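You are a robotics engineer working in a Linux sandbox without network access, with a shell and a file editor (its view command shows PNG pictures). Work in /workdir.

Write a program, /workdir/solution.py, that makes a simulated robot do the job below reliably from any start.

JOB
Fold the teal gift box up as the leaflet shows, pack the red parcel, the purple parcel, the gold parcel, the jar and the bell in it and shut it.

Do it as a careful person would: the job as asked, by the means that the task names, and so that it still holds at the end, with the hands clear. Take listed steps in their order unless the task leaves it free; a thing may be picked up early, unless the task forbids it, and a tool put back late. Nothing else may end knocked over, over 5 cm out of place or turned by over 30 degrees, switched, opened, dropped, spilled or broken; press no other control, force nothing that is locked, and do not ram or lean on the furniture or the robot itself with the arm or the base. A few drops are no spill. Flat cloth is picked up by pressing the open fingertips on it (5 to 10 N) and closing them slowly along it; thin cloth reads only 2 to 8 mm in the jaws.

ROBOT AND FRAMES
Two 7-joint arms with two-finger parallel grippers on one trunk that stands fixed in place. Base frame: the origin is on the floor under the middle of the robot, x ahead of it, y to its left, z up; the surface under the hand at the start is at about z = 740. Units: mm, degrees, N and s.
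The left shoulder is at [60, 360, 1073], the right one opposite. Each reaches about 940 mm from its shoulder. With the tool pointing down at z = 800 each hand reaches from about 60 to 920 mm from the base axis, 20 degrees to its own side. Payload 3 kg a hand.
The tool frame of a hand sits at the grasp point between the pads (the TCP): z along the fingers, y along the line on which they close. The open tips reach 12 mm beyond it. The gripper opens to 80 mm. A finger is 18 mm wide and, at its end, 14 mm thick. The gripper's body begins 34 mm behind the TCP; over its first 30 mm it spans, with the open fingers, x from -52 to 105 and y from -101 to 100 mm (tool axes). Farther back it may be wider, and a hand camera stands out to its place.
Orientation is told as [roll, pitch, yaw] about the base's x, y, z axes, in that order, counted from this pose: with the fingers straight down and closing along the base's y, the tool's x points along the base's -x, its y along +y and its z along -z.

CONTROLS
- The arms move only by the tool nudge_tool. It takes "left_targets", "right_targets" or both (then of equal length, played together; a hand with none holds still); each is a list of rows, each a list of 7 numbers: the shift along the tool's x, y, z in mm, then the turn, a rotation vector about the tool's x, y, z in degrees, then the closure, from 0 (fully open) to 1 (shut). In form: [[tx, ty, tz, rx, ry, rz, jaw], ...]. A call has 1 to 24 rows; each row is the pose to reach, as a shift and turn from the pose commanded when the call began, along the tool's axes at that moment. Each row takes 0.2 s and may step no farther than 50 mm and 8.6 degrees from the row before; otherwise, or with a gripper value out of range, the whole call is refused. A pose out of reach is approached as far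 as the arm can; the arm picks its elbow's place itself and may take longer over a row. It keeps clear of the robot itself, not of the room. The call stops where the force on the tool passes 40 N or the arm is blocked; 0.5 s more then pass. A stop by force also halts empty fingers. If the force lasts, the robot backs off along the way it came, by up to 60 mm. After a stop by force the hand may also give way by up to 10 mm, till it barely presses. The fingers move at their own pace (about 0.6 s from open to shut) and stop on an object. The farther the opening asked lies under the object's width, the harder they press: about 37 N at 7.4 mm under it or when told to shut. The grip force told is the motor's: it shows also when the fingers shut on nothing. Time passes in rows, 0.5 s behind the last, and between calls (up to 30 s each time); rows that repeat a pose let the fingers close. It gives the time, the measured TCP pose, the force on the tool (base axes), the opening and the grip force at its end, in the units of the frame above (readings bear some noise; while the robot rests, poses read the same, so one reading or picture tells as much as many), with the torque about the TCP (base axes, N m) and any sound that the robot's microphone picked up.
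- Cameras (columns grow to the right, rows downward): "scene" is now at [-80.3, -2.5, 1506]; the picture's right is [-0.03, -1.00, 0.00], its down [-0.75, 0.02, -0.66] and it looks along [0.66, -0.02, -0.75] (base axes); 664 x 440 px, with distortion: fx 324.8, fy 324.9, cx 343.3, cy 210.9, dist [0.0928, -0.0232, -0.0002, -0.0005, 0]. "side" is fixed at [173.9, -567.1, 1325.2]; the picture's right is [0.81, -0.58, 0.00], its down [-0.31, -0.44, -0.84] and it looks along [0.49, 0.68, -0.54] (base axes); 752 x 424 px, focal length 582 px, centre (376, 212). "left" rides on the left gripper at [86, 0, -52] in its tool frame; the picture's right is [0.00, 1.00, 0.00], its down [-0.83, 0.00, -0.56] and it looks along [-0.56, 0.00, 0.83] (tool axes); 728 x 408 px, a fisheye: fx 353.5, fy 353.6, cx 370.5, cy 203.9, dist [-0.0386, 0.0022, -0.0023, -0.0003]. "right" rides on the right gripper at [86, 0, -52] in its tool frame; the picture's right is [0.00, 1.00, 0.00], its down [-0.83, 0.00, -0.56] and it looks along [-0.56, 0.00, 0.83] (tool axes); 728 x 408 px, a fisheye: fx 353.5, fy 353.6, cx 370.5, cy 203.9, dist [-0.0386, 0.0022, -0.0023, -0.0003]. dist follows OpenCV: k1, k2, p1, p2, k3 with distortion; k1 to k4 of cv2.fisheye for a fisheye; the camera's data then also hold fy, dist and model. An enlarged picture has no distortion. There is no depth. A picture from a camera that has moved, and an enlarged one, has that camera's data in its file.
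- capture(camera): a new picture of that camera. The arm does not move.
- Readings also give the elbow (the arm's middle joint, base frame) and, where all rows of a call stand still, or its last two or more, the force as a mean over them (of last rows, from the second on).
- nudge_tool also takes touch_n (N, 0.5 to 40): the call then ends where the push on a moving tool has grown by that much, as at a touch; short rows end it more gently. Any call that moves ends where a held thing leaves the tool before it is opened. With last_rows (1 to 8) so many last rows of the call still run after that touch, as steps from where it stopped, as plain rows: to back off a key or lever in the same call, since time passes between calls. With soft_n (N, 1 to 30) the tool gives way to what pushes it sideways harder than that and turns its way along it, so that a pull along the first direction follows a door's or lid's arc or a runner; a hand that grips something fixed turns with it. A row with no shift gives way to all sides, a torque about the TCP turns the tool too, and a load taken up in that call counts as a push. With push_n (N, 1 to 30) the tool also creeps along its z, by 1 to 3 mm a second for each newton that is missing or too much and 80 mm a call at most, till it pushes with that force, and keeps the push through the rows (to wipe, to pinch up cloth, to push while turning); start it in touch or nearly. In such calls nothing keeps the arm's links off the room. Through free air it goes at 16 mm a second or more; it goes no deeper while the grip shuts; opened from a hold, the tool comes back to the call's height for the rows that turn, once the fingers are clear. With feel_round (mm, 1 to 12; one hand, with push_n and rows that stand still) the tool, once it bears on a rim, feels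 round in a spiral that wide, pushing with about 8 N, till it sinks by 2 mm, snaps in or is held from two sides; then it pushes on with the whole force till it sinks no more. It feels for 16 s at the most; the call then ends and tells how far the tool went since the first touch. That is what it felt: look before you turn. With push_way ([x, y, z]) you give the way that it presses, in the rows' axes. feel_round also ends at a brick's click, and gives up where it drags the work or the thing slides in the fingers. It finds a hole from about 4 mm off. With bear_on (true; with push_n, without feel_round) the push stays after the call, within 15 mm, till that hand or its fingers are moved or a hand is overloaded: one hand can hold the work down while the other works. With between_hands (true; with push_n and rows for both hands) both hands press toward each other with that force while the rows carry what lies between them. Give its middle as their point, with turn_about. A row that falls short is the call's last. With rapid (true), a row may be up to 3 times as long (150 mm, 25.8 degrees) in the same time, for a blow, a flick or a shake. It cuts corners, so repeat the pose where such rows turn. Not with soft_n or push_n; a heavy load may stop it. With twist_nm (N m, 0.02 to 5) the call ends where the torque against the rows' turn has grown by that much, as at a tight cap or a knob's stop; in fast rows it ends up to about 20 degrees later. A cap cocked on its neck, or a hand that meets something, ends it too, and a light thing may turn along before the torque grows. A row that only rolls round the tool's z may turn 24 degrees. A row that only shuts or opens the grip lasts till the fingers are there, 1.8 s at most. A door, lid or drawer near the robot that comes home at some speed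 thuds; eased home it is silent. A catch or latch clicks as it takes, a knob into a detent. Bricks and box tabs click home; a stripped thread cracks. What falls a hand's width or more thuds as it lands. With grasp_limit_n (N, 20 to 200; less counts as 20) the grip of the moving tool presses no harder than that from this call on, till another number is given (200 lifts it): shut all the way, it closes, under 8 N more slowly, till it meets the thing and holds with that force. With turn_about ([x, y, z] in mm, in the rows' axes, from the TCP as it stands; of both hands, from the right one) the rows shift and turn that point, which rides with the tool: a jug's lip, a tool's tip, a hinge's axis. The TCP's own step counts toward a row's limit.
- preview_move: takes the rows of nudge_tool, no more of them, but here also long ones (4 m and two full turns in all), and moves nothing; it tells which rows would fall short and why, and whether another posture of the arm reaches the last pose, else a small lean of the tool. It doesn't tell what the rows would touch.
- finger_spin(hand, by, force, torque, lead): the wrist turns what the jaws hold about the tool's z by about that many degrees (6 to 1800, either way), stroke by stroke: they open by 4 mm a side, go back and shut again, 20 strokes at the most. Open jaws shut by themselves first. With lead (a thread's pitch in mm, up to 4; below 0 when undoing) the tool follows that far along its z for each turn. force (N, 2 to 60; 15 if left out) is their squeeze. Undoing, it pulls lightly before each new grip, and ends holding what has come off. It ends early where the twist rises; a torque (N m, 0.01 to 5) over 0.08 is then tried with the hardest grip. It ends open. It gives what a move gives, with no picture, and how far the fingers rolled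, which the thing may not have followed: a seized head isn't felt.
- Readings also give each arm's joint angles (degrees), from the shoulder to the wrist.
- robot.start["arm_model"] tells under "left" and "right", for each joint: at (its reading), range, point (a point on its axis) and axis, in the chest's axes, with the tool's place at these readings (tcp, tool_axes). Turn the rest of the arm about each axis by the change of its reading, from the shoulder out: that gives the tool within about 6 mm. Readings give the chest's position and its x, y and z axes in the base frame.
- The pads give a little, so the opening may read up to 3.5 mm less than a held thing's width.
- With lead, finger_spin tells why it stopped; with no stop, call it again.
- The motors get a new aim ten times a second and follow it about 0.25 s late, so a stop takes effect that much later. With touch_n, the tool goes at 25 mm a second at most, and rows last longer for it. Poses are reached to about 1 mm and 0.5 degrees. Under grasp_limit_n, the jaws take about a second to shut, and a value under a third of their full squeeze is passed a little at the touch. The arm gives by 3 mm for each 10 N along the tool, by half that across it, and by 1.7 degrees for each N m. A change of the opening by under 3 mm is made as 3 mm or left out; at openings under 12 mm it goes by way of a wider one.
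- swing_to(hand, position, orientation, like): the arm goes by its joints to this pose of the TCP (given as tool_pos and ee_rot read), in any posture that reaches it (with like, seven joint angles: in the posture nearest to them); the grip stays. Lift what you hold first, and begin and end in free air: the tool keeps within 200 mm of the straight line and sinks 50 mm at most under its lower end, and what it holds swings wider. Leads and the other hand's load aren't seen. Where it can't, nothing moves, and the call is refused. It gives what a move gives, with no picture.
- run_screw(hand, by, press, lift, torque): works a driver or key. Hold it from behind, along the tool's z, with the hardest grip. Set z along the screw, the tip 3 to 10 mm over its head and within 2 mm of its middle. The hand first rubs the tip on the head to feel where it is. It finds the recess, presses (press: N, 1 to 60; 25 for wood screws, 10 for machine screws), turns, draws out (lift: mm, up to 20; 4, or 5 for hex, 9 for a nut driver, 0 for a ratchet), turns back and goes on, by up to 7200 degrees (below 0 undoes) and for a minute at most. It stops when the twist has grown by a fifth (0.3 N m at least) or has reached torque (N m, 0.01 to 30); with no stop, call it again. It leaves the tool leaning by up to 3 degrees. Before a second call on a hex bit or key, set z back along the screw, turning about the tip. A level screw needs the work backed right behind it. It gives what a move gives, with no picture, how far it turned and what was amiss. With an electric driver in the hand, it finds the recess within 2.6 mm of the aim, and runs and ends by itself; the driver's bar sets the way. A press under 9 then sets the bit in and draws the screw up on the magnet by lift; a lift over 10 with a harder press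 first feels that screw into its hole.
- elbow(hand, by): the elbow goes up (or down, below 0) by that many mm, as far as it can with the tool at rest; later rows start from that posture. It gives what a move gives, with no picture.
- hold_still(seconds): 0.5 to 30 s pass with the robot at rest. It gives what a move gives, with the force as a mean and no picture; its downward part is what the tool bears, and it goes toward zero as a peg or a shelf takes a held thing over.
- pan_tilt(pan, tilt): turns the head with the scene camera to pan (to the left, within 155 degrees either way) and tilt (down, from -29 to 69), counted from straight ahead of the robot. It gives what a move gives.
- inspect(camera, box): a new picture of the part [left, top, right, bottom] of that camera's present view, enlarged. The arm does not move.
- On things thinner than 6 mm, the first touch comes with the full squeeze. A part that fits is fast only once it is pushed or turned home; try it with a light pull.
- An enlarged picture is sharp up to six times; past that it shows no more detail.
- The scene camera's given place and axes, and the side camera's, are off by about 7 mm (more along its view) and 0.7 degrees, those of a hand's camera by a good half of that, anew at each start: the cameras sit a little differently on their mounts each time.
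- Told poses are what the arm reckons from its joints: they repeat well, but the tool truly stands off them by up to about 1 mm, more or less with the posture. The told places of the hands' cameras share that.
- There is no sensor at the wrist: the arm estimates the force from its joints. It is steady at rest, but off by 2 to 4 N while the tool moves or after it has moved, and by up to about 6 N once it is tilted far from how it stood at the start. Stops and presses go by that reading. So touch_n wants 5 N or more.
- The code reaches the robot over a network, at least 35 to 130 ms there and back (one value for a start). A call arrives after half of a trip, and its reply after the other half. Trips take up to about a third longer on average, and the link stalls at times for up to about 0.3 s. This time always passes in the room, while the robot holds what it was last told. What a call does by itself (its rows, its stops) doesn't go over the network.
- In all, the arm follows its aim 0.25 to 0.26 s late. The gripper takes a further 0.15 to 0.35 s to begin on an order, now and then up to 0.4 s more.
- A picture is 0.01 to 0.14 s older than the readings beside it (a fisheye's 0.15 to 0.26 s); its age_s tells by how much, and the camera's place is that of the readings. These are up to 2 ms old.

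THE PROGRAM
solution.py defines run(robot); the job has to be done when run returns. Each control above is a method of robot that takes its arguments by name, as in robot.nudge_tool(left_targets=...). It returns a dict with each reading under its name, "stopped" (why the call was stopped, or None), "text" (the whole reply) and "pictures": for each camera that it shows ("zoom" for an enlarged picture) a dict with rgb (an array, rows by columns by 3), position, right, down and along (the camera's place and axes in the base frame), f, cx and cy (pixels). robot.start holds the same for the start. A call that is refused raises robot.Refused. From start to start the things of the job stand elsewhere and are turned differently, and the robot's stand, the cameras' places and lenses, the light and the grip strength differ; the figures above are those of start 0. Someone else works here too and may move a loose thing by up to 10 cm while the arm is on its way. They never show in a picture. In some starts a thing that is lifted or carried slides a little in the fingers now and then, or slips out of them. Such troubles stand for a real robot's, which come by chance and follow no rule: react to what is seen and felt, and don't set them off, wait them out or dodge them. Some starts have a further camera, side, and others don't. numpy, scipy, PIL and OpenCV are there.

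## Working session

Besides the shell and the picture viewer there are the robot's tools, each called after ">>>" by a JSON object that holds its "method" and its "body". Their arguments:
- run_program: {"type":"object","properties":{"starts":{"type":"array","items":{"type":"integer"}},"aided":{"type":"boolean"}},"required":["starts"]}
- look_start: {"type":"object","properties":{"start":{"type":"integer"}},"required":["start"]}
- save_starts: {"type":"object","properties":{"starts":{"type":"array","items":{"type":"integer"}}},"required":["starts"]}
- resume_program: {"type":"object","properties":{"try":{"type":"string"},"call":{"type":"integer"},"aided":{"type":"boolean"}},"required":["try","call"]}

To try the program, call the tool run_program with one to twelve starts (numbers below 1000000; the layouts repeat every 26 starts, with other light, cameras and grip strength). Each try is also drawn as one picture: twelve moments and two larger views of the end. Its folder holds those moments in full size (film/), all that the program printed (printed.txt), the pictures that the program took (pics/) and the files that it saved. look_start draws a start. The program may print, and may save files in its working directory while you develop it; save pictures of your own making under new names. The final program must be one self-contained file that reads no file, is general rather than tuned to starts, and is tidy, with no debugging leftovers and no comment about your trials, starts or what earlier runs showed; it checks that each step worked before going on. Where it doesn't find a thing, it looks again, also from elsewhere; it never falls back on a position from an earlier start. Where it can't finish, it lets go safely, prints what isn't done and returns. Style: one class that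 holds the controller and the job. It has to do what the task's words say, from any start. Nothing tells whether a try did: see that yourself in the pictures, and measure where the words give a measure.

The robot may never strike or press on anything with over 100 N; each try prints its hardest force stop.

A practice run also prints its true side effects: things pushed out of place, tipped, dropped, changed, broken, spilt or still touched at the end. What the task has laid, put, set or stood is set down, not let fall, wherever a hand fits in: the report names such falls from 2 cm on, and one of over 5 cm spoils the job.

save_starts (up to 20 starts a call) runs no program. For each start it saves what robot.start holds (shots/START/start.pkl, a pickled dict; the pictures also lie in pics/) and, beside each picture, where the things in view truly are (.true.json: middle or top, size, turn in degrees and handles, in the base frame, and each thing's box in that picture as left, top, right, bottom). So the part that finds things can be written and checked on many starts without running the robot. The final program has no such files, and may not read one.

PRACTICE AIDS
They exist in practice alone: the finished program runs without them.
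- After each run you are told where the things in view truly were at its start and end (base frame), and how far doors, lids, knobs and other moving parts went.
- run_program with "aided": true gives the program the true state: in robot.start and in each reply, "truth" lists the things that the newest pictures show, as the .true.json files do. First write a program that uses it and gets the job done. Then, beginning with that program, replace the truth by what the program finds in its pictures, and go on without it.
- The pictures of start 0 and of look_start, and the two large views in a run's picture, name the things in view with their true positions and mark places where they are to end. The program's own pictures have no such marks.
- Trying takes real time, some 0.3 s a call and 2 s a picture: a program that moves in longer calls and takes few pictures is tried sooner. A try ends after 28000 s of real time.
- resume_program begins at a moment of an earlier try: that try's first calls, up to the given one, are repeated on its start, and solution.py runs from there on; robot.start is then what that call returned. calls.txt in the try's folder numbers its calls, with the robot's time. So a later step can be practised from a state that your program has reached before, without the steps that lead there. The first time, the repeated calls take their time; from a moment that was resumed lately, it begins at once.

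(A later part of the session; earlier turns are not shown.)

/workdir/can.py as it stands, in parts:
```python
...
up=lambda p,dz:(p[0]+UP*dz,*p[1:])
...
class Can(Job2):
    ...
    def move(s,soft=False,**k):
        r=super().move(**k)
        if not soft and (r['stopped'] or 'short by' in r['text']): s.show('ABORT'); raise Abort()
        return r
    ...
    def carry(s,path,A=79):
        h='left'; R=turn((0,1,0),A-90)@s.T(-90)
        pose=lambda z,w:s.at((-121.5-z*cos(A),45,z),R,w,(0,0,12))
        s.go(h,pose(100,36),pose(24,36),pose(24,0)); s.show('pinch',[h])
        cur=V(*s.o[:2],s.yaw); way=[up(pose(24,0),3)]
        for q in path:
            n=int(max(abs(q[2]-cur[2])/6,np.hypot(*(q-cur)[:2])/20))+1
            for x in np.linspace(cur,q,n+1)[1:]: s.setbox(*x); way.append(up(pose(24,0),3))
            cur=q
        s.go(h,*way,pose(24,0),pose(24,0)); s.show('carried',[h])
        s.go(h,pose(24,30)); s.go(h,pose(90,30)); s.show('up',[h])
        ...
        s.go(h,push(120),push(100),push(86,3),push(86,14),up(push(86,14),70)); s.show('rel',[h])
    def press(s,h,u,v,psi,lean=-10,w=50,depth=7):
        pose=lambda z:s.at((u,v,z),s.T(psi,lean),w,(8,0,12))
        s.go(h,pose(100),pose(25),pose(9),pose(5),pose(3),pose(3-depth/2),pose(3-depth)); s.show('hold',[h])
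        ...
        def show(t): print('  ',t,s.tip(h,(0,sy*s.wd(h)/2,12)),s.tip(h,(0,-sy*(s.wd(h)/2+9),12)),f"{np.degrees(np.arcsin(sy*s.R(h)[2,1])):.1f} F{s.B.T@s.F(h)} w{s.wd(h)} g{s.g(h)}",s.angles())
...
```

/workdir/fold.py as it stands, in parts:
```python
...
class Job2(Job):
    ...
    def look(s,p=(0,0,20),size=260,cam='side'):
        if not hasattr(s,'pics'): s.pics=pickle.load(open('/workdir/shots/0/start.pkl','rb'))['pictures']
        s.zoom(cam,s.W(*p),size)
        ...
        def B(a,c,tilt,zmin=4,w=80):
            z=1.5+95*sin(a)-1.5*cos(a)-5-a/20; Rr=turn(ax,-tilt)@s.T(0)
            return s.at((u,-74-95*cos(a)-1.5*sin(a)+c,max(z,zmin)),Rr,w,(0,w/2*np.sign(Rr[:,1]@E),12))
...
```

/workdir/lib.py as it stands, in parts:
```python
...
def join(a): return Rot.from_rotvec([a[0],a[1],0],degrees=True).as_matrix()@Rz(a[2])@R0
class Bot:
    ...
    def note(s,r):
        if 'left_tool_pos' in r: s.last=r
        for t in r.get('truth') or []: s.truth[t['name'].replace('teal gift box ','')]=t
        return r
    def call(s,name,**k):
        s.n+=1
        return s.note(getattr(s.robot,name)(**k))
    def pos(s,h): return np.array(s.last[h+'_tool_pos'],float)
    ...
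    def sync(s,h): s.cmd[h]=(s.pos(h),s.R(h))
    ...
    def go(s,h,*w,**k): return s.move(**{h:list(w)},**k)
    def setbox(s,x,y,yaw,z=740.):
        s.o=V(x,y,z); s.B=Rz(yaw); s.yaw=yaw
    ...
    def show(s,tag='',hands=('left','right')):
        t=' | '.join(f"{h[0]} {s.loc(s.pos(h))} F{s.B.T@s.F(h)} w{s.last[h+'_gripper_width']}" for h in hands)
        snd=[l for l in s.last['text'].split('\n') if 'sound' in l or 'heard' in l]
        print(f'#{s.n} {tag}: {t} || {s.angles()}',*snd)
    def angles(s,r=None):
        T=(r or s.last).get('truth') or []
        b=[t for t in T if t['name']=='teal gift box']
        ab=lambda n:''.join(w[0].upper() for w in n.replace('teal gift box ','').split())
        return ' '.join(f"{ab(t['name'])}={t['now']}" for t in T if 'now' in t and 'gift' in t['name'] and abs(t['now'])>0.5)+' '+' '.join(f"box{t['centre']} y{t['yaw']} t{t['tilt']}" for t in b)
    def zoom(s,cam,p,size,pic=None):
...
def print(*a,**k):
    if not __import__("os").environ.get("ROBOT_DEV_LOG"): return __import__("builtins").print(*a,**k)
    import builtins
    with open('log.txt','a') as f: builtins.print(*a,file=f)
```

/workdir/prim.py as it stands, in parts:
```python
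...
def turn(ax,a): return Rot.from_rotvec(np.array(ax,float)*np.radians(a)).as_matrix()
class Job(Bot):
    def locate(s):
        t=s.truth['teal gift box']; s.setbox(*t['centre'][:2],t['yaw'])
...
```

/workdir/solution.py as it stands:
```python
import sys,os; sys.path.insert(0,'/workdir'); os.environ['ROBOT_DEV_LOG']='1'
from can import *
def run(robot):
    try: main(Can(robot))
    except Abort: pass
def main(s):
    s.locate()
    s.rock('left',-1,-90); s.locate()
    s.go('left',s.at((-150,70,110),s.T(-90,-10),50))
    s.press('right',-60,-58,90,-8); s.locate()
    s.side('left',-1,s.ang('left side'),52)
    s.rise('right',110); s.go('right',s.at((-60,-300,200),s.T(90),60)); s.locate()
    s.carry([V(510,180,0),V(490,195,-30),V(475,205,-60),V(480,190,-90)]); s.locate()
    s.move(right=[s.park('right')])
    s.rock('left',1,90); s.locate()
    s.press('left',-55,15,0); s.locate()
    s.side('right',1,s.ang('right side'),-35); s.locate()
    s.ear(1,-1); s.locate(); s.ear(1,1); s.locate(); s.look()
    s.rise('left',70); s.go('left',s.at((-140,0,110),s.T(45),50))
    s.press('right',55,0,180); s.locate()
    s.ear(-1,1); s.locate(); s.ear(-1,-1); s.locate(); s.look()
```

```bash
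cd /workdir && ./p
```

```text
15:45:34
/workdir/runs/032_start0/
   touch [-169.     0.3    1.1] [-112.4    0.5    3.7] -2.6 F[-4.   2.7 15.5] w47.6 g0.1  box[568.0, 123.0, 741.0] y4.0 t0
   press k2.7 [-166.6   -0.3    1. ] [-112.6   -0.1    3.7] -2.9 F[-3.5  4.3 23.1] w45.1 g3.0  box[568.0, 123.0, 741.0] y4.0 t0
   sq [-166.3   -0.4    0.9] [-112.6   -0.2    3.6] -2.9 F[-3.2  5.1 22.6] w44.8 g14.6  box[568.0, 123.0, 741.0] y4.0 t0
   18 [-162.4   -0.4   18.2] [-112.2   -0.6    3.2] 16.6 F[-3.7  0.1 20.5] w43.4 g9.5 LS=22.4 box[569.0, 123.0, 741.0] y4.0 t0
   rocked [-158.    -0.2   26.8] [-112.4   -0.5    4.1] 26.5 F[-4.8  2.8 22.4] w42.0 g5.2 LS=34.7 box[569.0, 123.0, 741.0] y4.0 t0
   rel [-171.7    0.7   73.3] [-109.9    0.9   70.1] 2.9 F[ 0.1 -0.2  0.8] w52.9 g0.0 LS=14.8 box[572.0, 124.0, 741.0] y4.0 t0
#8 hold: r [-59.7 -51.2  16.5] F[-3.8 -4.8 17. ] w49.8 || LS=14.8 box[573.0, 125.0, 741.0] y4.0 t0
#9 45: l [-127.8   53.7   36.1] F[-2.9  0.3 -2.3] w50.4 || LS=40.4 box[576.0, 124.0, 742.0] y3.0 t0
#10 top: l [-86.6  54.8  37.7] F[-9.3  2.4  9.5] w21.6 || LS=97.9 box[588.0, 109.0, 741.0] y-5.0 t0
#12 rel: l [-128.1   55.   118.4] F[-0.6  1.3 -1.2] w20.2 || LS=55.0 box[587.0, 109.0, 741.0] y-5.0 t0
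#15 pinch: l [-126.2   44.9   40.5] F[ 2.2 -0.1 10.7] w5.9 || LS=55.9 box[604.0, 108.0, 741.0] y-5.0 t0
  SHORT left hand out of reach, approached as far as the arm can: row 1 (row 1: joint 5, 6 at its end (1 is at the shoulder); short by 6.0 mm and 2.0 degrees)
#17 ABORT: l [-132.2   38.9   46.2] F[-1.4 -3.3 19.8] w2.2 | r [368.2  53.7 200.2] F[ 0.8  0.4 -3.1] w59.9 || LS=77.7 box[481.0, 189.0, 741.0] y-87.0 t0
```

View /workdir/runs/032_start0/film.png

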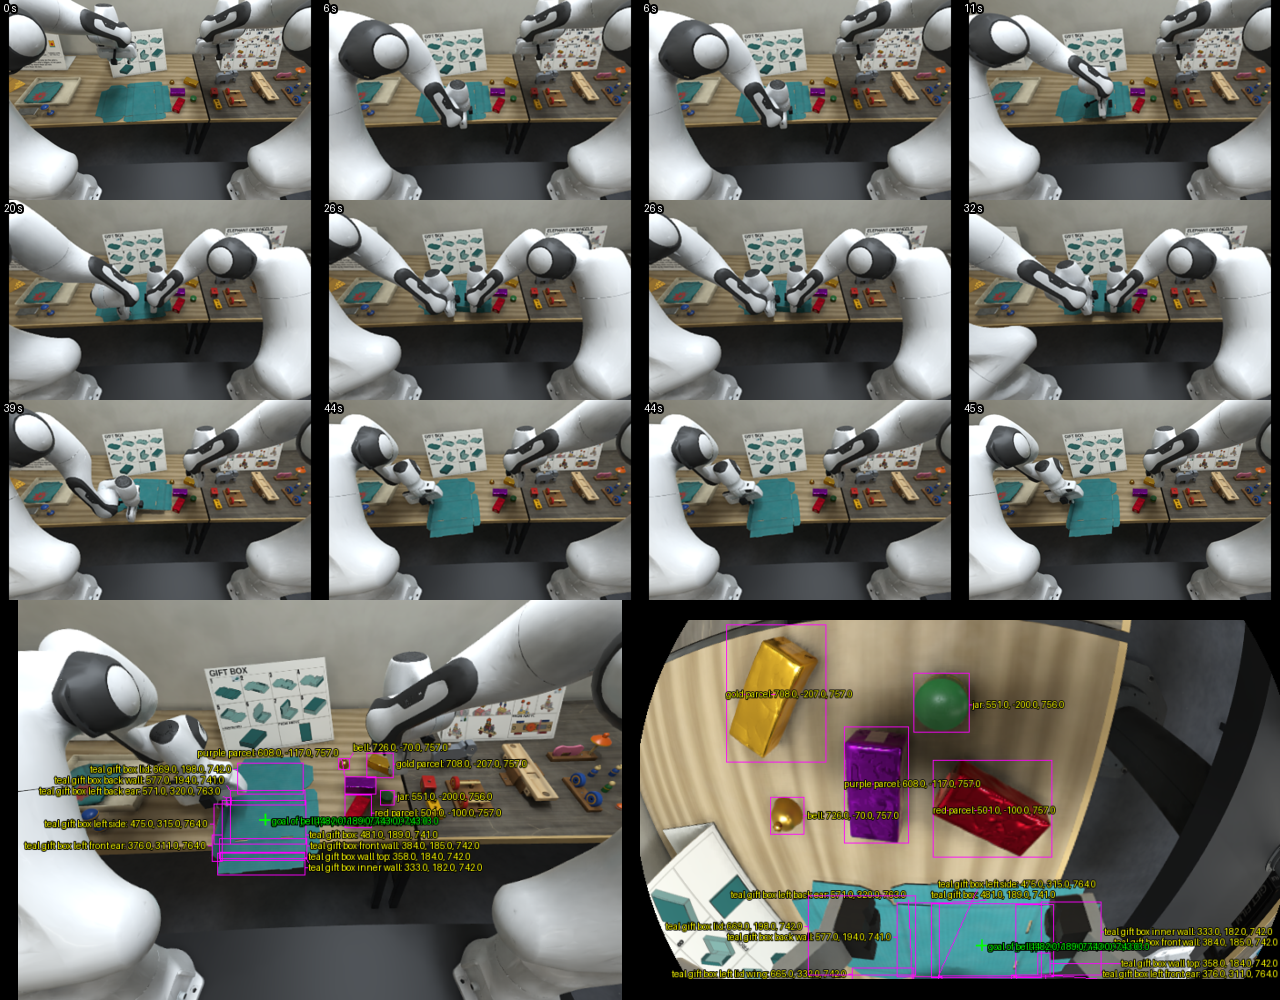

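```bash
cd /workdir && ls runs/032_start0 runs/032_start0/*/ | head -40; tail -4 runs/032_start0/calls.txt | cut -c1-300
```

```text
runs/032_start0:
calls.txt
film
film.png
log.txt
pics
printed.txt
solution.py

runs/032_start0/film/:
00_0s.png
01_6s.png
02_6s.png
03_11s.png
04_20s.png
05_26s.png
06_26s.png
07_32s.png
08_39s.png
09_44s.png
10_44s.png
11_45s.png

runs/032_start0/pics/:
000_left.json
000_left.png
000_right.json
000_right.png
000_scene.json
000_scene.png
000_side.json
000_side.png
14 36.0 s nudge_tool
15 38.6 s nudge_tool
16 44.0 s nudge_tool
17 44.8 s nudge_tool
```

```bash
cd /workdir && python3 -c "
import cv2,numpy as np
f=lambda n:cv2.imread('runs/032_start0/film/'+n)
ims=[f(n) for n in ('04_20s.png','05_26s.png','07_32s.png','08_39s.png')]
print(ims[0].shape)
cv2.imwrite('view/m.png',np.vstack([np.hstack(ims[:2]),np.hstack(ims[2:])]))"
```

```text
(400, 640, 3)
```

View /workdir/view/m.png

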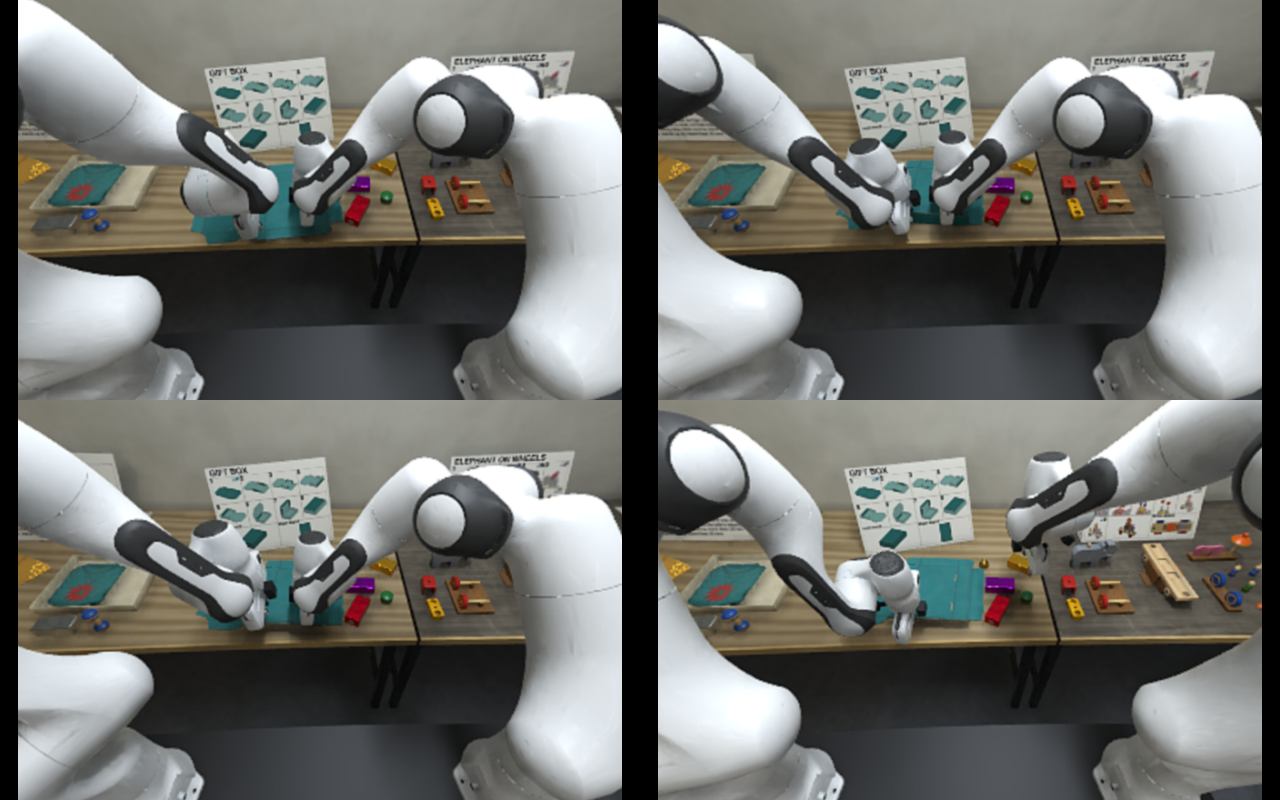

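```bash
cd /workdir
python3 - <<'E'
t=open('lib.py').read()
t=t.replace("        return s.note(getattr(s.robot,name)(**k))","""        r=s.note(getattr(s.robot,name)(**k))
        if __import__('os').environ.get('ROBOT_DEV_LOG'):
            with open('trace.pkl','ab') as f: pickle.dump((name,k,{a:b for a,b in r.items() if a not in('pictures','truth')}),f)
        return r""")
t=t.replace("w{s.last[h+'_gripper_width']}\" for h in hands)","w{s.last[h+'_gripper_width']} j{[int(s.last[h+'_joint angles'][i]) for i in (2,4,5,6)]}\" for h in hands)")
open('lib.py','w').write(t)
t=open('can.py').read()
t=t.replace("R=turn((0,1,0),A-90)@s.T(-90)\n        pose=lambda z,w:s.at((-121.5-z*cos(A),45,z)","R=s.T(-90)\n        pose=lambda z,w:s.at((-122.5-4*(w>31),45,z)")
t=t.replace("pose(100,36),pose(24,36),pose(24,0))","pose(100,36),pose(24,36),pose(24,30),pose(24,0))")
t=t.replace("w=50,depth=7):\n        pose=lambda z:s.at((u,v,z),s.T(psi,lean),w,(8,0,12))","w=50,depth=7,roll=0):\n        pose=lambda z:s.at((u,v,z),turn((0,1,0),roll)@s.T(psi,lean),w,(8,0,12))")
open('can.py','w').write(t)
t=open('solution.py').read()
t=t.replace("s.press('right',-60,-58,90,-8)","s.press('right',-25,-58,90,-10,w=0,roll=4,depth=8)")
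open('solution.py','w').write(t)
E
python3 -c "
import pickle
print([k for k in pickle.load(open('shots/0/start.pkl','rb'))])"
```

```text
['stopped', 'text', 'time_s', 'left_tool_pos', 'left_ee_rot', 'left_wrist_force', 'left_moment', 'left_gripper_width', 'left_grip_force', 'left_joint angles', 'left_elbow', 'right_tool_pos', 'right_ee_rot', 'right_wrist_force', 'right_moment', 'right_gripper_width', 'right_grip_force', 'right_joint angles', 'right_elbow', 'chest position', 'chest axes', 'head pan, tilt', 'pictures', 'arm_model']
```

>>> {"method": "run_program", "body": {"starts": [0], "aided": true}}

```text
start 0: the program ran to its end; ended at 137 s after 56 calls; force stops 0; side effects: wish box is still touched; picture: runs/033_start0/film.png
truly, at the start (base frame, mm): teal gift box middle [568.0, 123.0, 741.0], turned 4.0 degrees; red parcel middle [501.0, -100.0, 757.0], turned 152.0 degrees; teal gift box inside top [568.0, 125.0, 743.0], turned 4.0 degrees; purple parcel middle [614.0, -102.0, 757.0], turned -93.0 degrees; gold parcel middle [708.0, -207.0, 757.0], turned -125.0 degrees; jar middle [551.0, -200.0, 756.0], turned 7.0 degrees; bell middle [725.0, -69.0, 757.0], turned 180.0 degrees; teal gift box right back ear middle [705.0, 229.0, 741.0], turned to 0.0 degrees (shut 90.0, open 0.0); red saddle middle [598.0, -345.0, 760.0], turned -5.0 degrees; teal gift box back wall middle [561.0, 220.0, 741.0], turned to -0.0 degrees (shut 90.0, open 0.0); teal gift box right lid wing middle [688.0, 323.0, 741.0], turned to 0.0 degrees (shut 90.0, open 0.0); teal gift box lid middle [555.0, 311.0, 741.0], turned to 0.0 degrees (shut 90.0, open 0.0); teal gift box right side middle [712.0, 133.0, 741.0], turned to 0.0 degrees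 (shut 90.0, open 0.0); wooden elephant middle [714.0, -452.0, 791.0], turned -86.0 degrees; red wheel with axle middle [598.0, -470.0, 768.0], turned -69.0 degrees; yellow seat middle [503.0, -345.0, 751.0], turned 3.0 degrees
truly, at the end (base frame, mm): teal gift box middle [483.0, 202.0, 741.0], turned -91.0 degrees; red parcel middle [501.0, -100.0, 757.0], turned 152.0 degrees; teal gift box inside top [485.0, 202.0, 743.0], turned -91.0 degrees; purple parcel middle [614.0, -102.0, 757.0], turned -93.0 degrees; gold parcel middle [708.0, -207.0, 757.0], turned -125.0 degrees; jar middle [551.0, -200.0, 756.0], turned 7.0 degrees; bell middle [725.0, -69.0, 757.0], turned 180.0 degrees; teal gift box left front ear middle [413.0, 302.0, 770.0], turned to 88.7 degrees (shut 90.0, open 0.0); teal gift box right side middle [482.0, 76.0, 764.0], turned to 77.6 degrees (shut 90.0, open 0.0); teal gift box right front ear middle [411.0, 104.0, 770.0], turned to 88.8 degrees (shut 90.0, open 0.0); teal gift box right back ear middle [553.0, 100.0, 769.0], turned to 89.2 degrees (shut 90.0, open 0.0); teal gift box front wall middle [386.0, 203.0, 742.0], turned to 0.1 degrees (shut 90.0, open 0.0); teal gift box back wall middle [580.0, 201.0, 741.0], turned to 0.0 degrees (shut 90.0, open 0.0); teal gift box left side middle [484.0, 329.0, 763.0], turned to 75.9 degrees (shut 90.0, open 0.0); teal gift box wall top middle [360.0, 203.0, 742.0], turned to -0.0 degrees (shut 90.0, open 0.0); teal gift box inner wall middle [335.0, 203.0, 742.0], turned to -0.0 degrees (shut 90.0, open 0.0)
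truly, parts that move: teal gift box right back ear turns from 90 (shut) to 0 (open) degrees: 0 at the start, -10.9 to 160.2 on the way, 89.2 at the end; teal gift box back wall turns from 90 (shut) to 0 (open) degrees: -0 at the start, -0.7 to 0.1 on the way, 0 at the end; teal gift box right lid wing turns from 90 (shut) to 0 (open) degrees: 0 at the start, 0 to 0.1 on the way, 0.1 at the end; teal gift box lid turns from 90 (shut) to 0 (open) degrees: 0 at the start, -0.1 to 0.1 on the way, -0 at the end; teal gift box right side turns from 90 (shut) to 0 (open) degrees: 0 at the start, 0 to 139.7 on the way, 77.6 at the end; teal gift box left side turns from 90 (shut) to 0 (open) degrees: 0 at the start, 0 to 135 on the way, 75.9 at the end; teal gift box left back ear turns from 90 (shut) to 0 (open) degrees: 0 at the start, -1.4 to 159 on the way, 88.3 at the end; teal gift box left front ear turns from 90 (shut) to 0 (open) degrees: 0 at the start, -1.4 to 159.3 on the way, 88.7 at the end
```

```bash
cd /workdir && ./p
```

```text
15:51:59
/workdir/runs/033_start0/
   touch [-169.     0.3    1.1] [-112.4    0.5    3.7] -2.6 F[-4.   2.7 15.5] w47.6 g0.1  box[568.0, 123.0, 741.0] y4.0 t0
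   press k2.7 [-166.6   -0.3    1. ] [-112.6   -0.1    3.7] -2.9 F[-3.5  4.3 23.1] w45.1 g3.0  box[568.0, 123.0, 741.0] y4.0 t0
   sq [-166.3   -0.4    0.9] [-112.6   -0.2    3.6] -2.9 F[-3.2  5.1 22.6] w44.8 g14.6  box[568.0, 123.0, 741.0] y4.0 t0
   18 [-162.6   -0.3   17.7] [-112.2   -0.6    3.1] 16.2 F[-3.9 -0.7 20.7] w43.4 g9.6 LS=21.8 box[569.0, 123.0, 741.0] y4.0 t0
   rocked [-158.    -0.2   26.7] [-112.4   -0.5    4. ] 26.5 F[-5.4  0.6 23.3] w42.0 g5.2 LS=34.6 box[569.0, 123.0, 741.0] y4.0 t0
   rel [-171.1    0.8   72.7] [-109.6    0.8   69.5] 3.0 F[-0.7 -0.5  1.4] w52.6 g0.2 LS=14.8 box[573.0, 124.0, 741.0] y4.0 t0
#8 hold: r [-23.6 -51.2  16.7] F[-6.4 -2.  17.5] w0.0 j[20, -9, 30, -51] || LS=14.8 box[574.0, 125.0, 741.0] y4.0 t0
#9 45: l [-127.7   54.    35.9] F[-4.5 -0.4 -1.3] w50.4 j[25, -37, 6, -35] || LS=39.8 box[578.0, 125.0, 742.0] y4.0 t0
#10 top: l [-84.1  54.2  37.7] F[-1.1 -0.   5.5] w20.4 j[32, -34, 7, -43] || LBE=-0.7 LS=134.7 LFE=-0.8 box[580.0, 124.0, 741.0] y2.0 t0
#12 rel: l [-128.5   54.4  118.5] F[-0.2  0.   0.6] w20.2 j[71, -15, 13, -54] || LBE=-1.4 LS=77.4 LFE=-1.4 box[580.0, 124.0, 741.0] y2.0 t0
#15 pinch: l [-122.5   45.1   36.2] F[ 0.4 -0.6  3.5] w2.5 j[33, -47, 19, -27] || LS=90.0 LBE=-1.4 LFE=-1.3 box[577.0, 123.0, 741.0] y2.0 t0
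#17 carried: l [-122.9   45.1   36.6] F[-0.1  0.3  1.2] w2.5 j[45, -57, 28, -133] || LS=89.7 LBE=-1.4 LFE=-1.3 box[481.0, 191.0, 742.0] y-90.0 t0
#19 up: l [-122.8   45.1  101.7] F[0.4 0.4 0.4] w29.7 j[59, -43, 33, -143] || LS=77.5 LBE=-1.4 LFE=-1.3 box[481.0, 191.0, 741.0] y-90.0 t0
   touch [169.    0.1   1.3] [111.8  -0.    3.8] -2.5 F[-2.8 -4.6 16.7] w48.2 g1.9  box[481.0, 191.0, 741.0] y-90.0 t0
   press k2.9 [167.5   0.6   1.3] [113.5   0.4   3.7] -2.5 F[-4.9 -5.2 21.3] w45.1 g4.0  box[481.0, 189.0, 741.0] y-90.0 t0
   sq [167.3   0.7   1.3] [114.4   0.6   3.7] -2.6 F[-4.5 -4.3 20.7] w44.0 g10.1  box[481.0, 189.0, 741.0] y-90.0 t0
   sq [166.8   0.8   1.5] [117.5   0.8   3.7] -2.6 F[-1.9 -3.5 20.2] w40.3 g8.3  box[481.0, 190.0, 742.0] y-90.0 t0
   sq [166.6   0.8   1.7] [119.6   0.8   3.7] -2.5 F[ 2.5 -2.5 19.5] w38.1 g13.8  box[481.0, 190.0, 742.0] y-90.0 t0
   18 [160.4   1.2  16.8] [116.7   1.4   3.4] 17.1 F[ 4.7 -0.2 15.3] w36.7 g9.6 RS=20.0 box[482.0, 194.0, 741.0] y-90.0 t0
   rocked [156.4   1.1  24.9] [116.4   1.4   4.2] 27.3 F[ 6.5 -1.3 18.9] w36.1 g6.3 RS=31.2 box[482.0, 194.0, 741.0] y-90.0 t0
   rel [164.4   0.4  72.8] [109.    0.1  70. ] 2.9 F[-1.6  1.3  1.2] w46.5 g0.0 RS=12.8 box[482.0, 201.0, 741.0] y-90.0 t0
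#30 hold: l [-49.4  14.9  16.4] F[-1.8 -4.1 22. ] w50.4 j[35, -44, 13, -49] || LS=77.2 LBE=-1.4 LFE=-1.3 RS=12.8 box[482.0, 201.0, 741.0] y-90.0 t0
#32 45: r [128.3 -35.8  37.2] F[ 6.  -0.5 -3.2] w51.0 j[2, -20, 17, 65] || RS=43.0 LS=77.2 LBE=-1.3 LFE=-1.3 box[482.0, 201.0, 741.0] y-91.0 t0
#33 top: r [ 85.9 -36.3  39. ] F[8.5 1.2 5.2] w20.4 j[-1, -22, 19, 72] || RS=138.1 RFE=-5.7 LS=77.2 LBE=-1.3 RBE=-5.7 LFE=-1.3 box[482.0, 202.0, 741.0] y-91.0 t0
#35 rel: r [128.8 -37.9 118.6] F[-0.8 -0.6 -1.1] w19.6 j[0, -20, 23, 66] || LS=77.2 RS=80.1 LBE=-1.3 LFE=-1.3 box[482.0, 202.0, 741.0] y-91.0 t0
#36 115: r [125.1 -66.8  35.8] F[ 0.  -1.1 -2.6] w55.7 j[7, -9, 25, 58] || RFE=117.0 RS=87.6 LS=77.1 LBE=-1.3 LFE=-1.3 box[482.0, 202.0, 741.0] y-91.0 t0
#37 top g1.1: r [116.2 -43.8  36. ] F[ 0.8 -0.9  0.4] w16.8 j[7, -8, 27, 56] || RFE=159.1 RS=88.2 LS=77.1 LBE=-1.3 LFE=-1.3 box[482.0, 202.0, 741.0] y-91.0 t0
#39 rel: r [121.9 -88.1  96.3] F[-0.1 -1.3 -3. ] w56.0 j[9, -7, 30, 58] || RFE=88.9 LS=77.1 LBE=-1.3 RS=78.9 LFE=-1.2 box[482.0, 201.0, 741.0] y-91.0 t0
#40 115: r [124.3  67.4  36. ] F[-1.1  1.7  0.2] w56.0 j[5, -6, 35, 47] || RBE=120.5 RS=84.9 LS=77.1 LBE=-1.3 LFE=-1.2 RFE=88.9 box[482.0, 201.0, 741.0] y-91.0 t0
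#41 top g0.2: r [115.1  43.9  36.1] F[ 0.1  1.5 -1.7] w17.1 j[5, -6, 34, 49] || RBE=160.2 RS=87.4 LS=77.1 LBE=-1.3 RFE=88.9 LFE=-1.2 box[482.0, 201.0, 741.0] y-91.0 t0
#43 rel: r [122.   89.7  96. ] F[-0.   0.3 -2.4] w56.3 j[6, -5, 42, 45] || RBE=89.3 LS=77.1 LBE=-1.3 RS=77.6 LFE=-1.2 box[482.0, 201.0, 741.0] y-91.0 t0
#47 hold: r [47.9  0.9 16.8] F[ 4.1 -3.4 13.7] w50.1 j[22, -22, 24, -27] || RS=77.6 RFE=88.9 LS=77.1 RBE=89.3 LBE=-1.3 LFE=-1.2 box[482.0, 202.0, 741.0] y-91.0 t0
#48 115: l [-124.4   67.3   36.7] F[-0.1  1.   2.7] w56.3 j[26, -34, 21, 27] || LBE=115.4 LS=83.5 RS=77.6 RFE=88.9 RBE=89.3 box[483.0, 202.0, 741.0] y-91.0 t0
#49 top g0.6: l [-115.6   43.4   36.4] F[-0.9  2.7  1.1] w17.1 j[25, -35, 19, 29] || LBE=159.0 LS=89.1 RS=77.6 RFE=88.9 RBE=89.3 LFE=-1.2 box[483.0, 202.0, 741.0] y-91.0 t0
#51 rel: l [-121.9   88.8   96.6] F[-0.1 -0.7  1.3] w56.0 j[34, -25, 30, 21] || LBE=88.4 RS=77.6 RFE=88.9 RBE=89.3 LS=74.9 box[483.0, 202.0, 741.0] y-91.0 t0
#52 115: l [-124.6  -67.6   36.2] F[ 0.8 -0.5  1.4] w56.0 j[24, -47, 9, 39] || LFE=119.0 LS=84.1 RS=77.6 RFE=88.8 RBE=89.3 LBE=88.3 box[483.0, 202.0, 741.0] y-91.0 t0
#53 top g0.5: l [-115.4  -44.1   36.2] F[-0.6 -2.4  2.3] w17.1 j[26, -45, 12, 38] || LFE=159.3 LS=88.8 RS=77.6 RFE=88.8 RBE=89.3 LBE=88.3 box[483.0, 202.0, 741.0] y-91.0 t0
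#55 rel: l [-122.2  -89.7   96.2] F[ 0.3 -1.3 -0.3] w56.3 j[59, 13, 15, -4] || LFE=88.7 RS=77.6 RFE=88.8 RBE=89.2 LS=75.9 box[483.0, 202.0, 741.0] y-91.0 t0
```

```bash
cd /workdir
cat >> can.py <<'E'
    def lift(s,h,sv,u,v0,Ls,a,c,tilt,out=0,w=80,dz=8):
        R=turn((-sv,0,0),tilt)@s.T(180 if h=='right' else 0)
        return s.at((u,v0+sv*(Ls*cos(a)+1.5*sin(a)-c+out),1.5+Ls*sin(a)-1.5*cos(a)-dz),R,w,(0,w/2*np.sign(R[1,1]*sv),12))
    def front(s,u=35):
        h='right'; B=lambda a,c,t,**k:s.lift(h,-1,u,-74,95,a,c,t,**k)
        s.go(h,*[up(B(0,-7,10),dz) for dz in (110,30,8,0)],B(0,-2,10),B(0,2,10),B(0,4,10),B(3,4,10),B(7,4.5,10),B(12,5,9),B(18,5,8),B(25,5,6)); s.show('25',[h])
        s.go(h,*[B(a,4,5,w=60) for a in np.linspace(33,92,9)],B(92,4,5,w=60),B(92,4,5,w=60)); s.show('92',[h])
        s.go(h,B(78,0,5,w=60),B(64,0,5,w=60),B(50,-2,5,w=60),B(45,-8,3,w=44),up(B(45,-8,0,w=44),38)); s.show('rel',[h])
    def roll(s,u=45,w=44):
        h='right'; Rr=s.T(180); sy=np.sign(Rr[1,1])
        def A(v,z,wc=w,back=0): return s.at((u,v,z),Rr,wc,(0,sy*(w/2+back),12))
        def rise(a): return A(-74-85*cos(a)-1.5*sin(a),1.5+85*sin(a)-1.5*cos(a),back=10)
        s.go(h,A(-165,102,back=10),A(-165,58,back=10),*[rise(a) for a in (45,55,65,75,83,90)]); s.show('up',[h])
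        def over(t):   # t: angle of the inner wall past upright
            top=min(90,t*.7); hv,hz=-74+7*sin(top),46.5+7*cos(top)
            if t<90: return A(hv+35*sin(t)-1.5*cos(t),hz+35*cos(t)+1.5*sin(t),back=10)
            return A(hv+27*sin(t)-1.5*cos(t),hz+27*cos(t)+1.5*sin(t))
        for ts in ((10,20,30,40,50),(60,70,80,89),(98,106,114),(122,130,136)):
            s.go(h,*[over(t) for t in ts]); s.show(f'over {ts[-1]}',[h])
        s.call('capture',camera='left')
        for wc,z in ((32,23),(20,20),(0,19)):
            s.go(h,s.at((u,-70.5,z),Rr,wc,(0,0,12))); s.show(f'w{wc} g{s.g(h)}',[h])
        s.call('capture',camera='left')
E
cat > solution.py <<'E'
import sys,os; sys.path.insert(0,'/workdir'); os.environ['ROBOT_DEV_LOG']='1'
from can import *
def run(robot):
    try: main(Can(robot))
    except Abort: pass
def main(s):
    s.setbox(483,202,-91)
    s.rise('right',100); s.sync('right')
    s.move(right=[s.at((120,-150,130),s.T(180),80)],left=[s.at((-80,30,120),s.T(-60),40)]); s.locate()
    s.press('left',-55,40,-60,lean=0,w=40); s.locate()
    s.front(); s.locate(); s.roll(); s.look()
E
python3 - <<'E'
t=open('/workdir/lib.py').read()
t=t.replace("""return ' '.join(f"{ab(t['name'])}={t['now']}" for t in T if 'now' in t and 'gift' in t['name'] and abs(t['now'])>0.5)""","""old=s.__dict__.setdefault('shown',{}); ch=[t for t in T if 'now' in t and 'gift' in t['name'] and abs(t['now']-old.get(t['name'],0))>0.7]
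        for t in ch: old[t['name']]=t['now']
        return ' '.join(f"{ab(t['name'])}={t['now']}" for t in ch)""")
open('/workdir/lib.py','w').write(t)
E
```

```text
(no output)
```

>>> {"method": "resume_program", "body": {"try": "033_start0", "call": 55, "aided": true}}

```text
start 0: the program ran to its end; ended at 165 s after 17 calls; force stops 0; side effects: wish box is still touched; picture: runs/034_start0/film.png
truly, at the start (base frame, mm): teal gift box middle [568.0, 123.0, 741.0], turned 4.0 degrees; red parcel middle [501.0, -100.0, 757.0], turned 152.0 degrees; teal gift box inside top [568.0, 125.0, 743.0], turned 4.0 degrees; purple parcel middle [614.0, -102.0, 757.0], turned -93.0 degrees; gold parcel middle [708.0, -207.0, 757.0], turned -125.0 degrees; jar middle [551.0, -200.0, 756.0], turned 7.0 degrees; bell middle [725.0, -69.0, 757.0], turned 180.0 degrees; teal gift box right back ear middle [705.0, 229.0, 741.0], turned to 0.0 degrees (shut 90.0, open 0.0); red saddle middle [598.0, -345.0, 760.0], turned -5.0 degrees; teal gift box back wall middle [561.0, 220.0, 741.0], turned to -0.0 degrees (shut 90.0, open 0.0); teal gift box right lid wing middle [688.0, 323.0, 741.0], turned to 0.0 degrees (shut 90.0, open 0.0); teal gift box lid middle [555.0, 311.0, 741.0], turned to 0.0 degrees (shut 90.0, open 0.0); teal gift box right side middle [712.0, 133.0, 741.0], turned to 0.0 degrees (shut 90.0, open 0.0); wooden elephant middle [714.0, -452.0, 791.0], turned -86.0 degrees; red wheel with axle middle [598.0, -470.0, 768.0], turned -69.0 degrees; yellow seat middle [503.0, -345.0, 751.0], turned 3.0 degrees
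truly, at the end (base frame, mm): teal gift box middle [485.0, 201.0, 741.0], turned -90.0 degrees; red parcel middle [501.0, -100.0, 757.0], turned 152.0 degrees; teal gift box inside top [487.0, 201.0, 743.0], turned -90.0 degrees; purple parcel middle [614.0, -102.0, 757.0], turned -93.0 degrees; gold parcel middle [708.0, -207.0, 757.0], turned -125.0 degrees; jar middle [551.0, -200.0, 756.0], turned 7.0 degrees; bell middle [725.0, -69.0, 757.0], turned 180.0 degrees; teal gift box right front ear middle [413.0, 103.0, 770.0], turned to 88.8 degrees (shut 90.0, open 0.0); teal gift box front wall middle [388.0, 202.0, 742.0], turned to 0.1 degrees (shut 90.0, open 0.0); teal gift box left back ear middle [557.0, 303.0, 769.0], turned to 88.3 degrees (shut 90.0, open 0.0); teal gift box wall top middle [362.0, 202.0, 742.0], turned to -0.4 degrees (shut 90.0, open 0.0); teal gift box back wall middle [582.0, 201.0, 741.0], turned to 0.1 degrees (shut 90.0, open 0.0); teal gift box left side middle [485.0, 328.0, 763.0], turned to 75.9 degrees (shut 90.0, open 0.0); teal gift box inner wall middle [337.0, 202.0, 741.0], turned to -0.0 degrees (shut 90.0, open 0.0); teal gift box right side middle [485.0, 75.0, 764.0], turned to 77.5 degrees (shut 90.0, open 0.0); teal gift box left front ear middle [414.0, 301.0, 770.0], turned to 88.7 degrees (shut 90.0, open 0.0)
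truly, parts that move: teal gift box right back ear turns from 90 (shut) to 0 (open) degrees: 0 at the start, -10.9 to 160.2 on the way, 89.2 at the end; teal gift box back wall turns from 90 (shut) to 0 (open) degrees: -0 at the start, -0.7 to 0.1 on the way, 0.1 at the end; teal gift box right lid wing turns from 90 (shut) to 0 (open) degrees: 0 at the start, 0 to 0.1 on the way, 0.1 at the end; teal gift box lid turns from 90 (shut) to 0 (open) degrees: 0 at the start, -0.1 to 0.1 on the way, -0 at the end; teal gift box right side turns from 90 (shut) to 0 (open) degrees: 0 at the start, 0 to 139.7 on the way, 77.5 at the end; teal gift box left side turns from 90 (shut) to 0 (open) degrees: 0 at the start, 0 to 135 on the way, 75.9 at the end; teal gift box left back ear turns from 90 (shut) to 0 (open) degrees: 0 at the start, -1.4 to 159 on the way, 88.3 at the end; teal gift box left front ear turns from 90 (shut) to 0 (open) degrees: 0 at the start, -1.4 to 159.3 on the way, 88.7 at the end
```

```bash
cd /workdir && ./p
```

```text
16:02:08
/workdir/runs/034_start0/
#3 hold: l [-51.2  34.2  15.4] F[-4.4 -5.9 23.9] w40.3 j[39, -59, 26, -95] || LBE=88.3 LS=75.9 LFE=88.7 RFE=88.8 RBE=89.2 box[483.0, 202.0, 741.0] y-91.0 t0
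#4 25: r [  35.1 -119.1   47.7] F[ 0.5 -6.8 -3.3] w80.1 j[21, -35, 32, -3] || IW=8.5 WT=9.8 FW=15.7 RS=77.6 box[484.0, 201.0, 741.0] y-90.0 t0
#5 92: r [ 34.5 -43.  103.9] F[  4.3 -10.4   1.8] w59.9 j[24, -30, 40, -13] || FW=0.1 WT=-0.4 IW=-0.0 box[485.0, 201.0, 741.0] y-90.0 t0
#6 rel: r [  35.1 -129.1  109.6] F[ 0.4  0.3 -1.9] w44.0 j[31, -25, 40, -11] ||  box[485.0, 201.0, 741.0] y-90.0 t0
#7 up: r [  44.4 -107.7   98.8] F[-2.  -1.  -2.1] w44.0 j[30, -26, 39, -14] ||  box[485.0, 201.0, 741.0] y-90.0 t0
#8 over 50: r [ 44.3 -76.7  88.2] F[ 0.4 -0.4 -1.2] w44.0 j[28, -26, 39, -16] ||  box[485.0, 201.0, 741.0] y-90.0 t0
#9 over 89: r [ 45.1 -64.7  64.5] F[ 0.8 -0.2 -1.7] w44.0 j[26, -28, 38, -16] ||  box[485.0, 201.0, 741.0] y-90.0 t0
#10 over 114: r [ 44.5 -63.6  50.8] F[-1.1 -0.4 -0.6] w44.0 j[26, -29, 37, -16] ||  box[485.0, 201.0, 741.0] y-90.0 t0
#11 over 136: r [ 44.5 -69.8  40.7] F[ 0.   0.  -2.1] w44.0 j[25, -29, 36, -15] ||  box[485.0, 201.0, 741.0] y-90.0 t0
#13 w32 g0.0: r [ 44.8 -70.6  35.9] F[ 1.2 -0.2 -1.1] w31.9 j[25, -30, 35, -15] ||  box[485.0, 201.0, 741.0] y-90.0 t0
#14 w20 g0.0: r [ 45.  -70.9  33.1] F[-0.7  0.1  0. ] w19.9 j[24, -30, 35, -15] ||  box[485.0, 201.0, 741.0] y-90.0 t0
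#15 w0 g28.9: r [ 45.  -70.3  32. ] F[-0.2  0.2 -0.7] w0.0 j[24, -30, 35, -15] ||  box[485.0, 201.0, 741.0] y-90.0 t0
```

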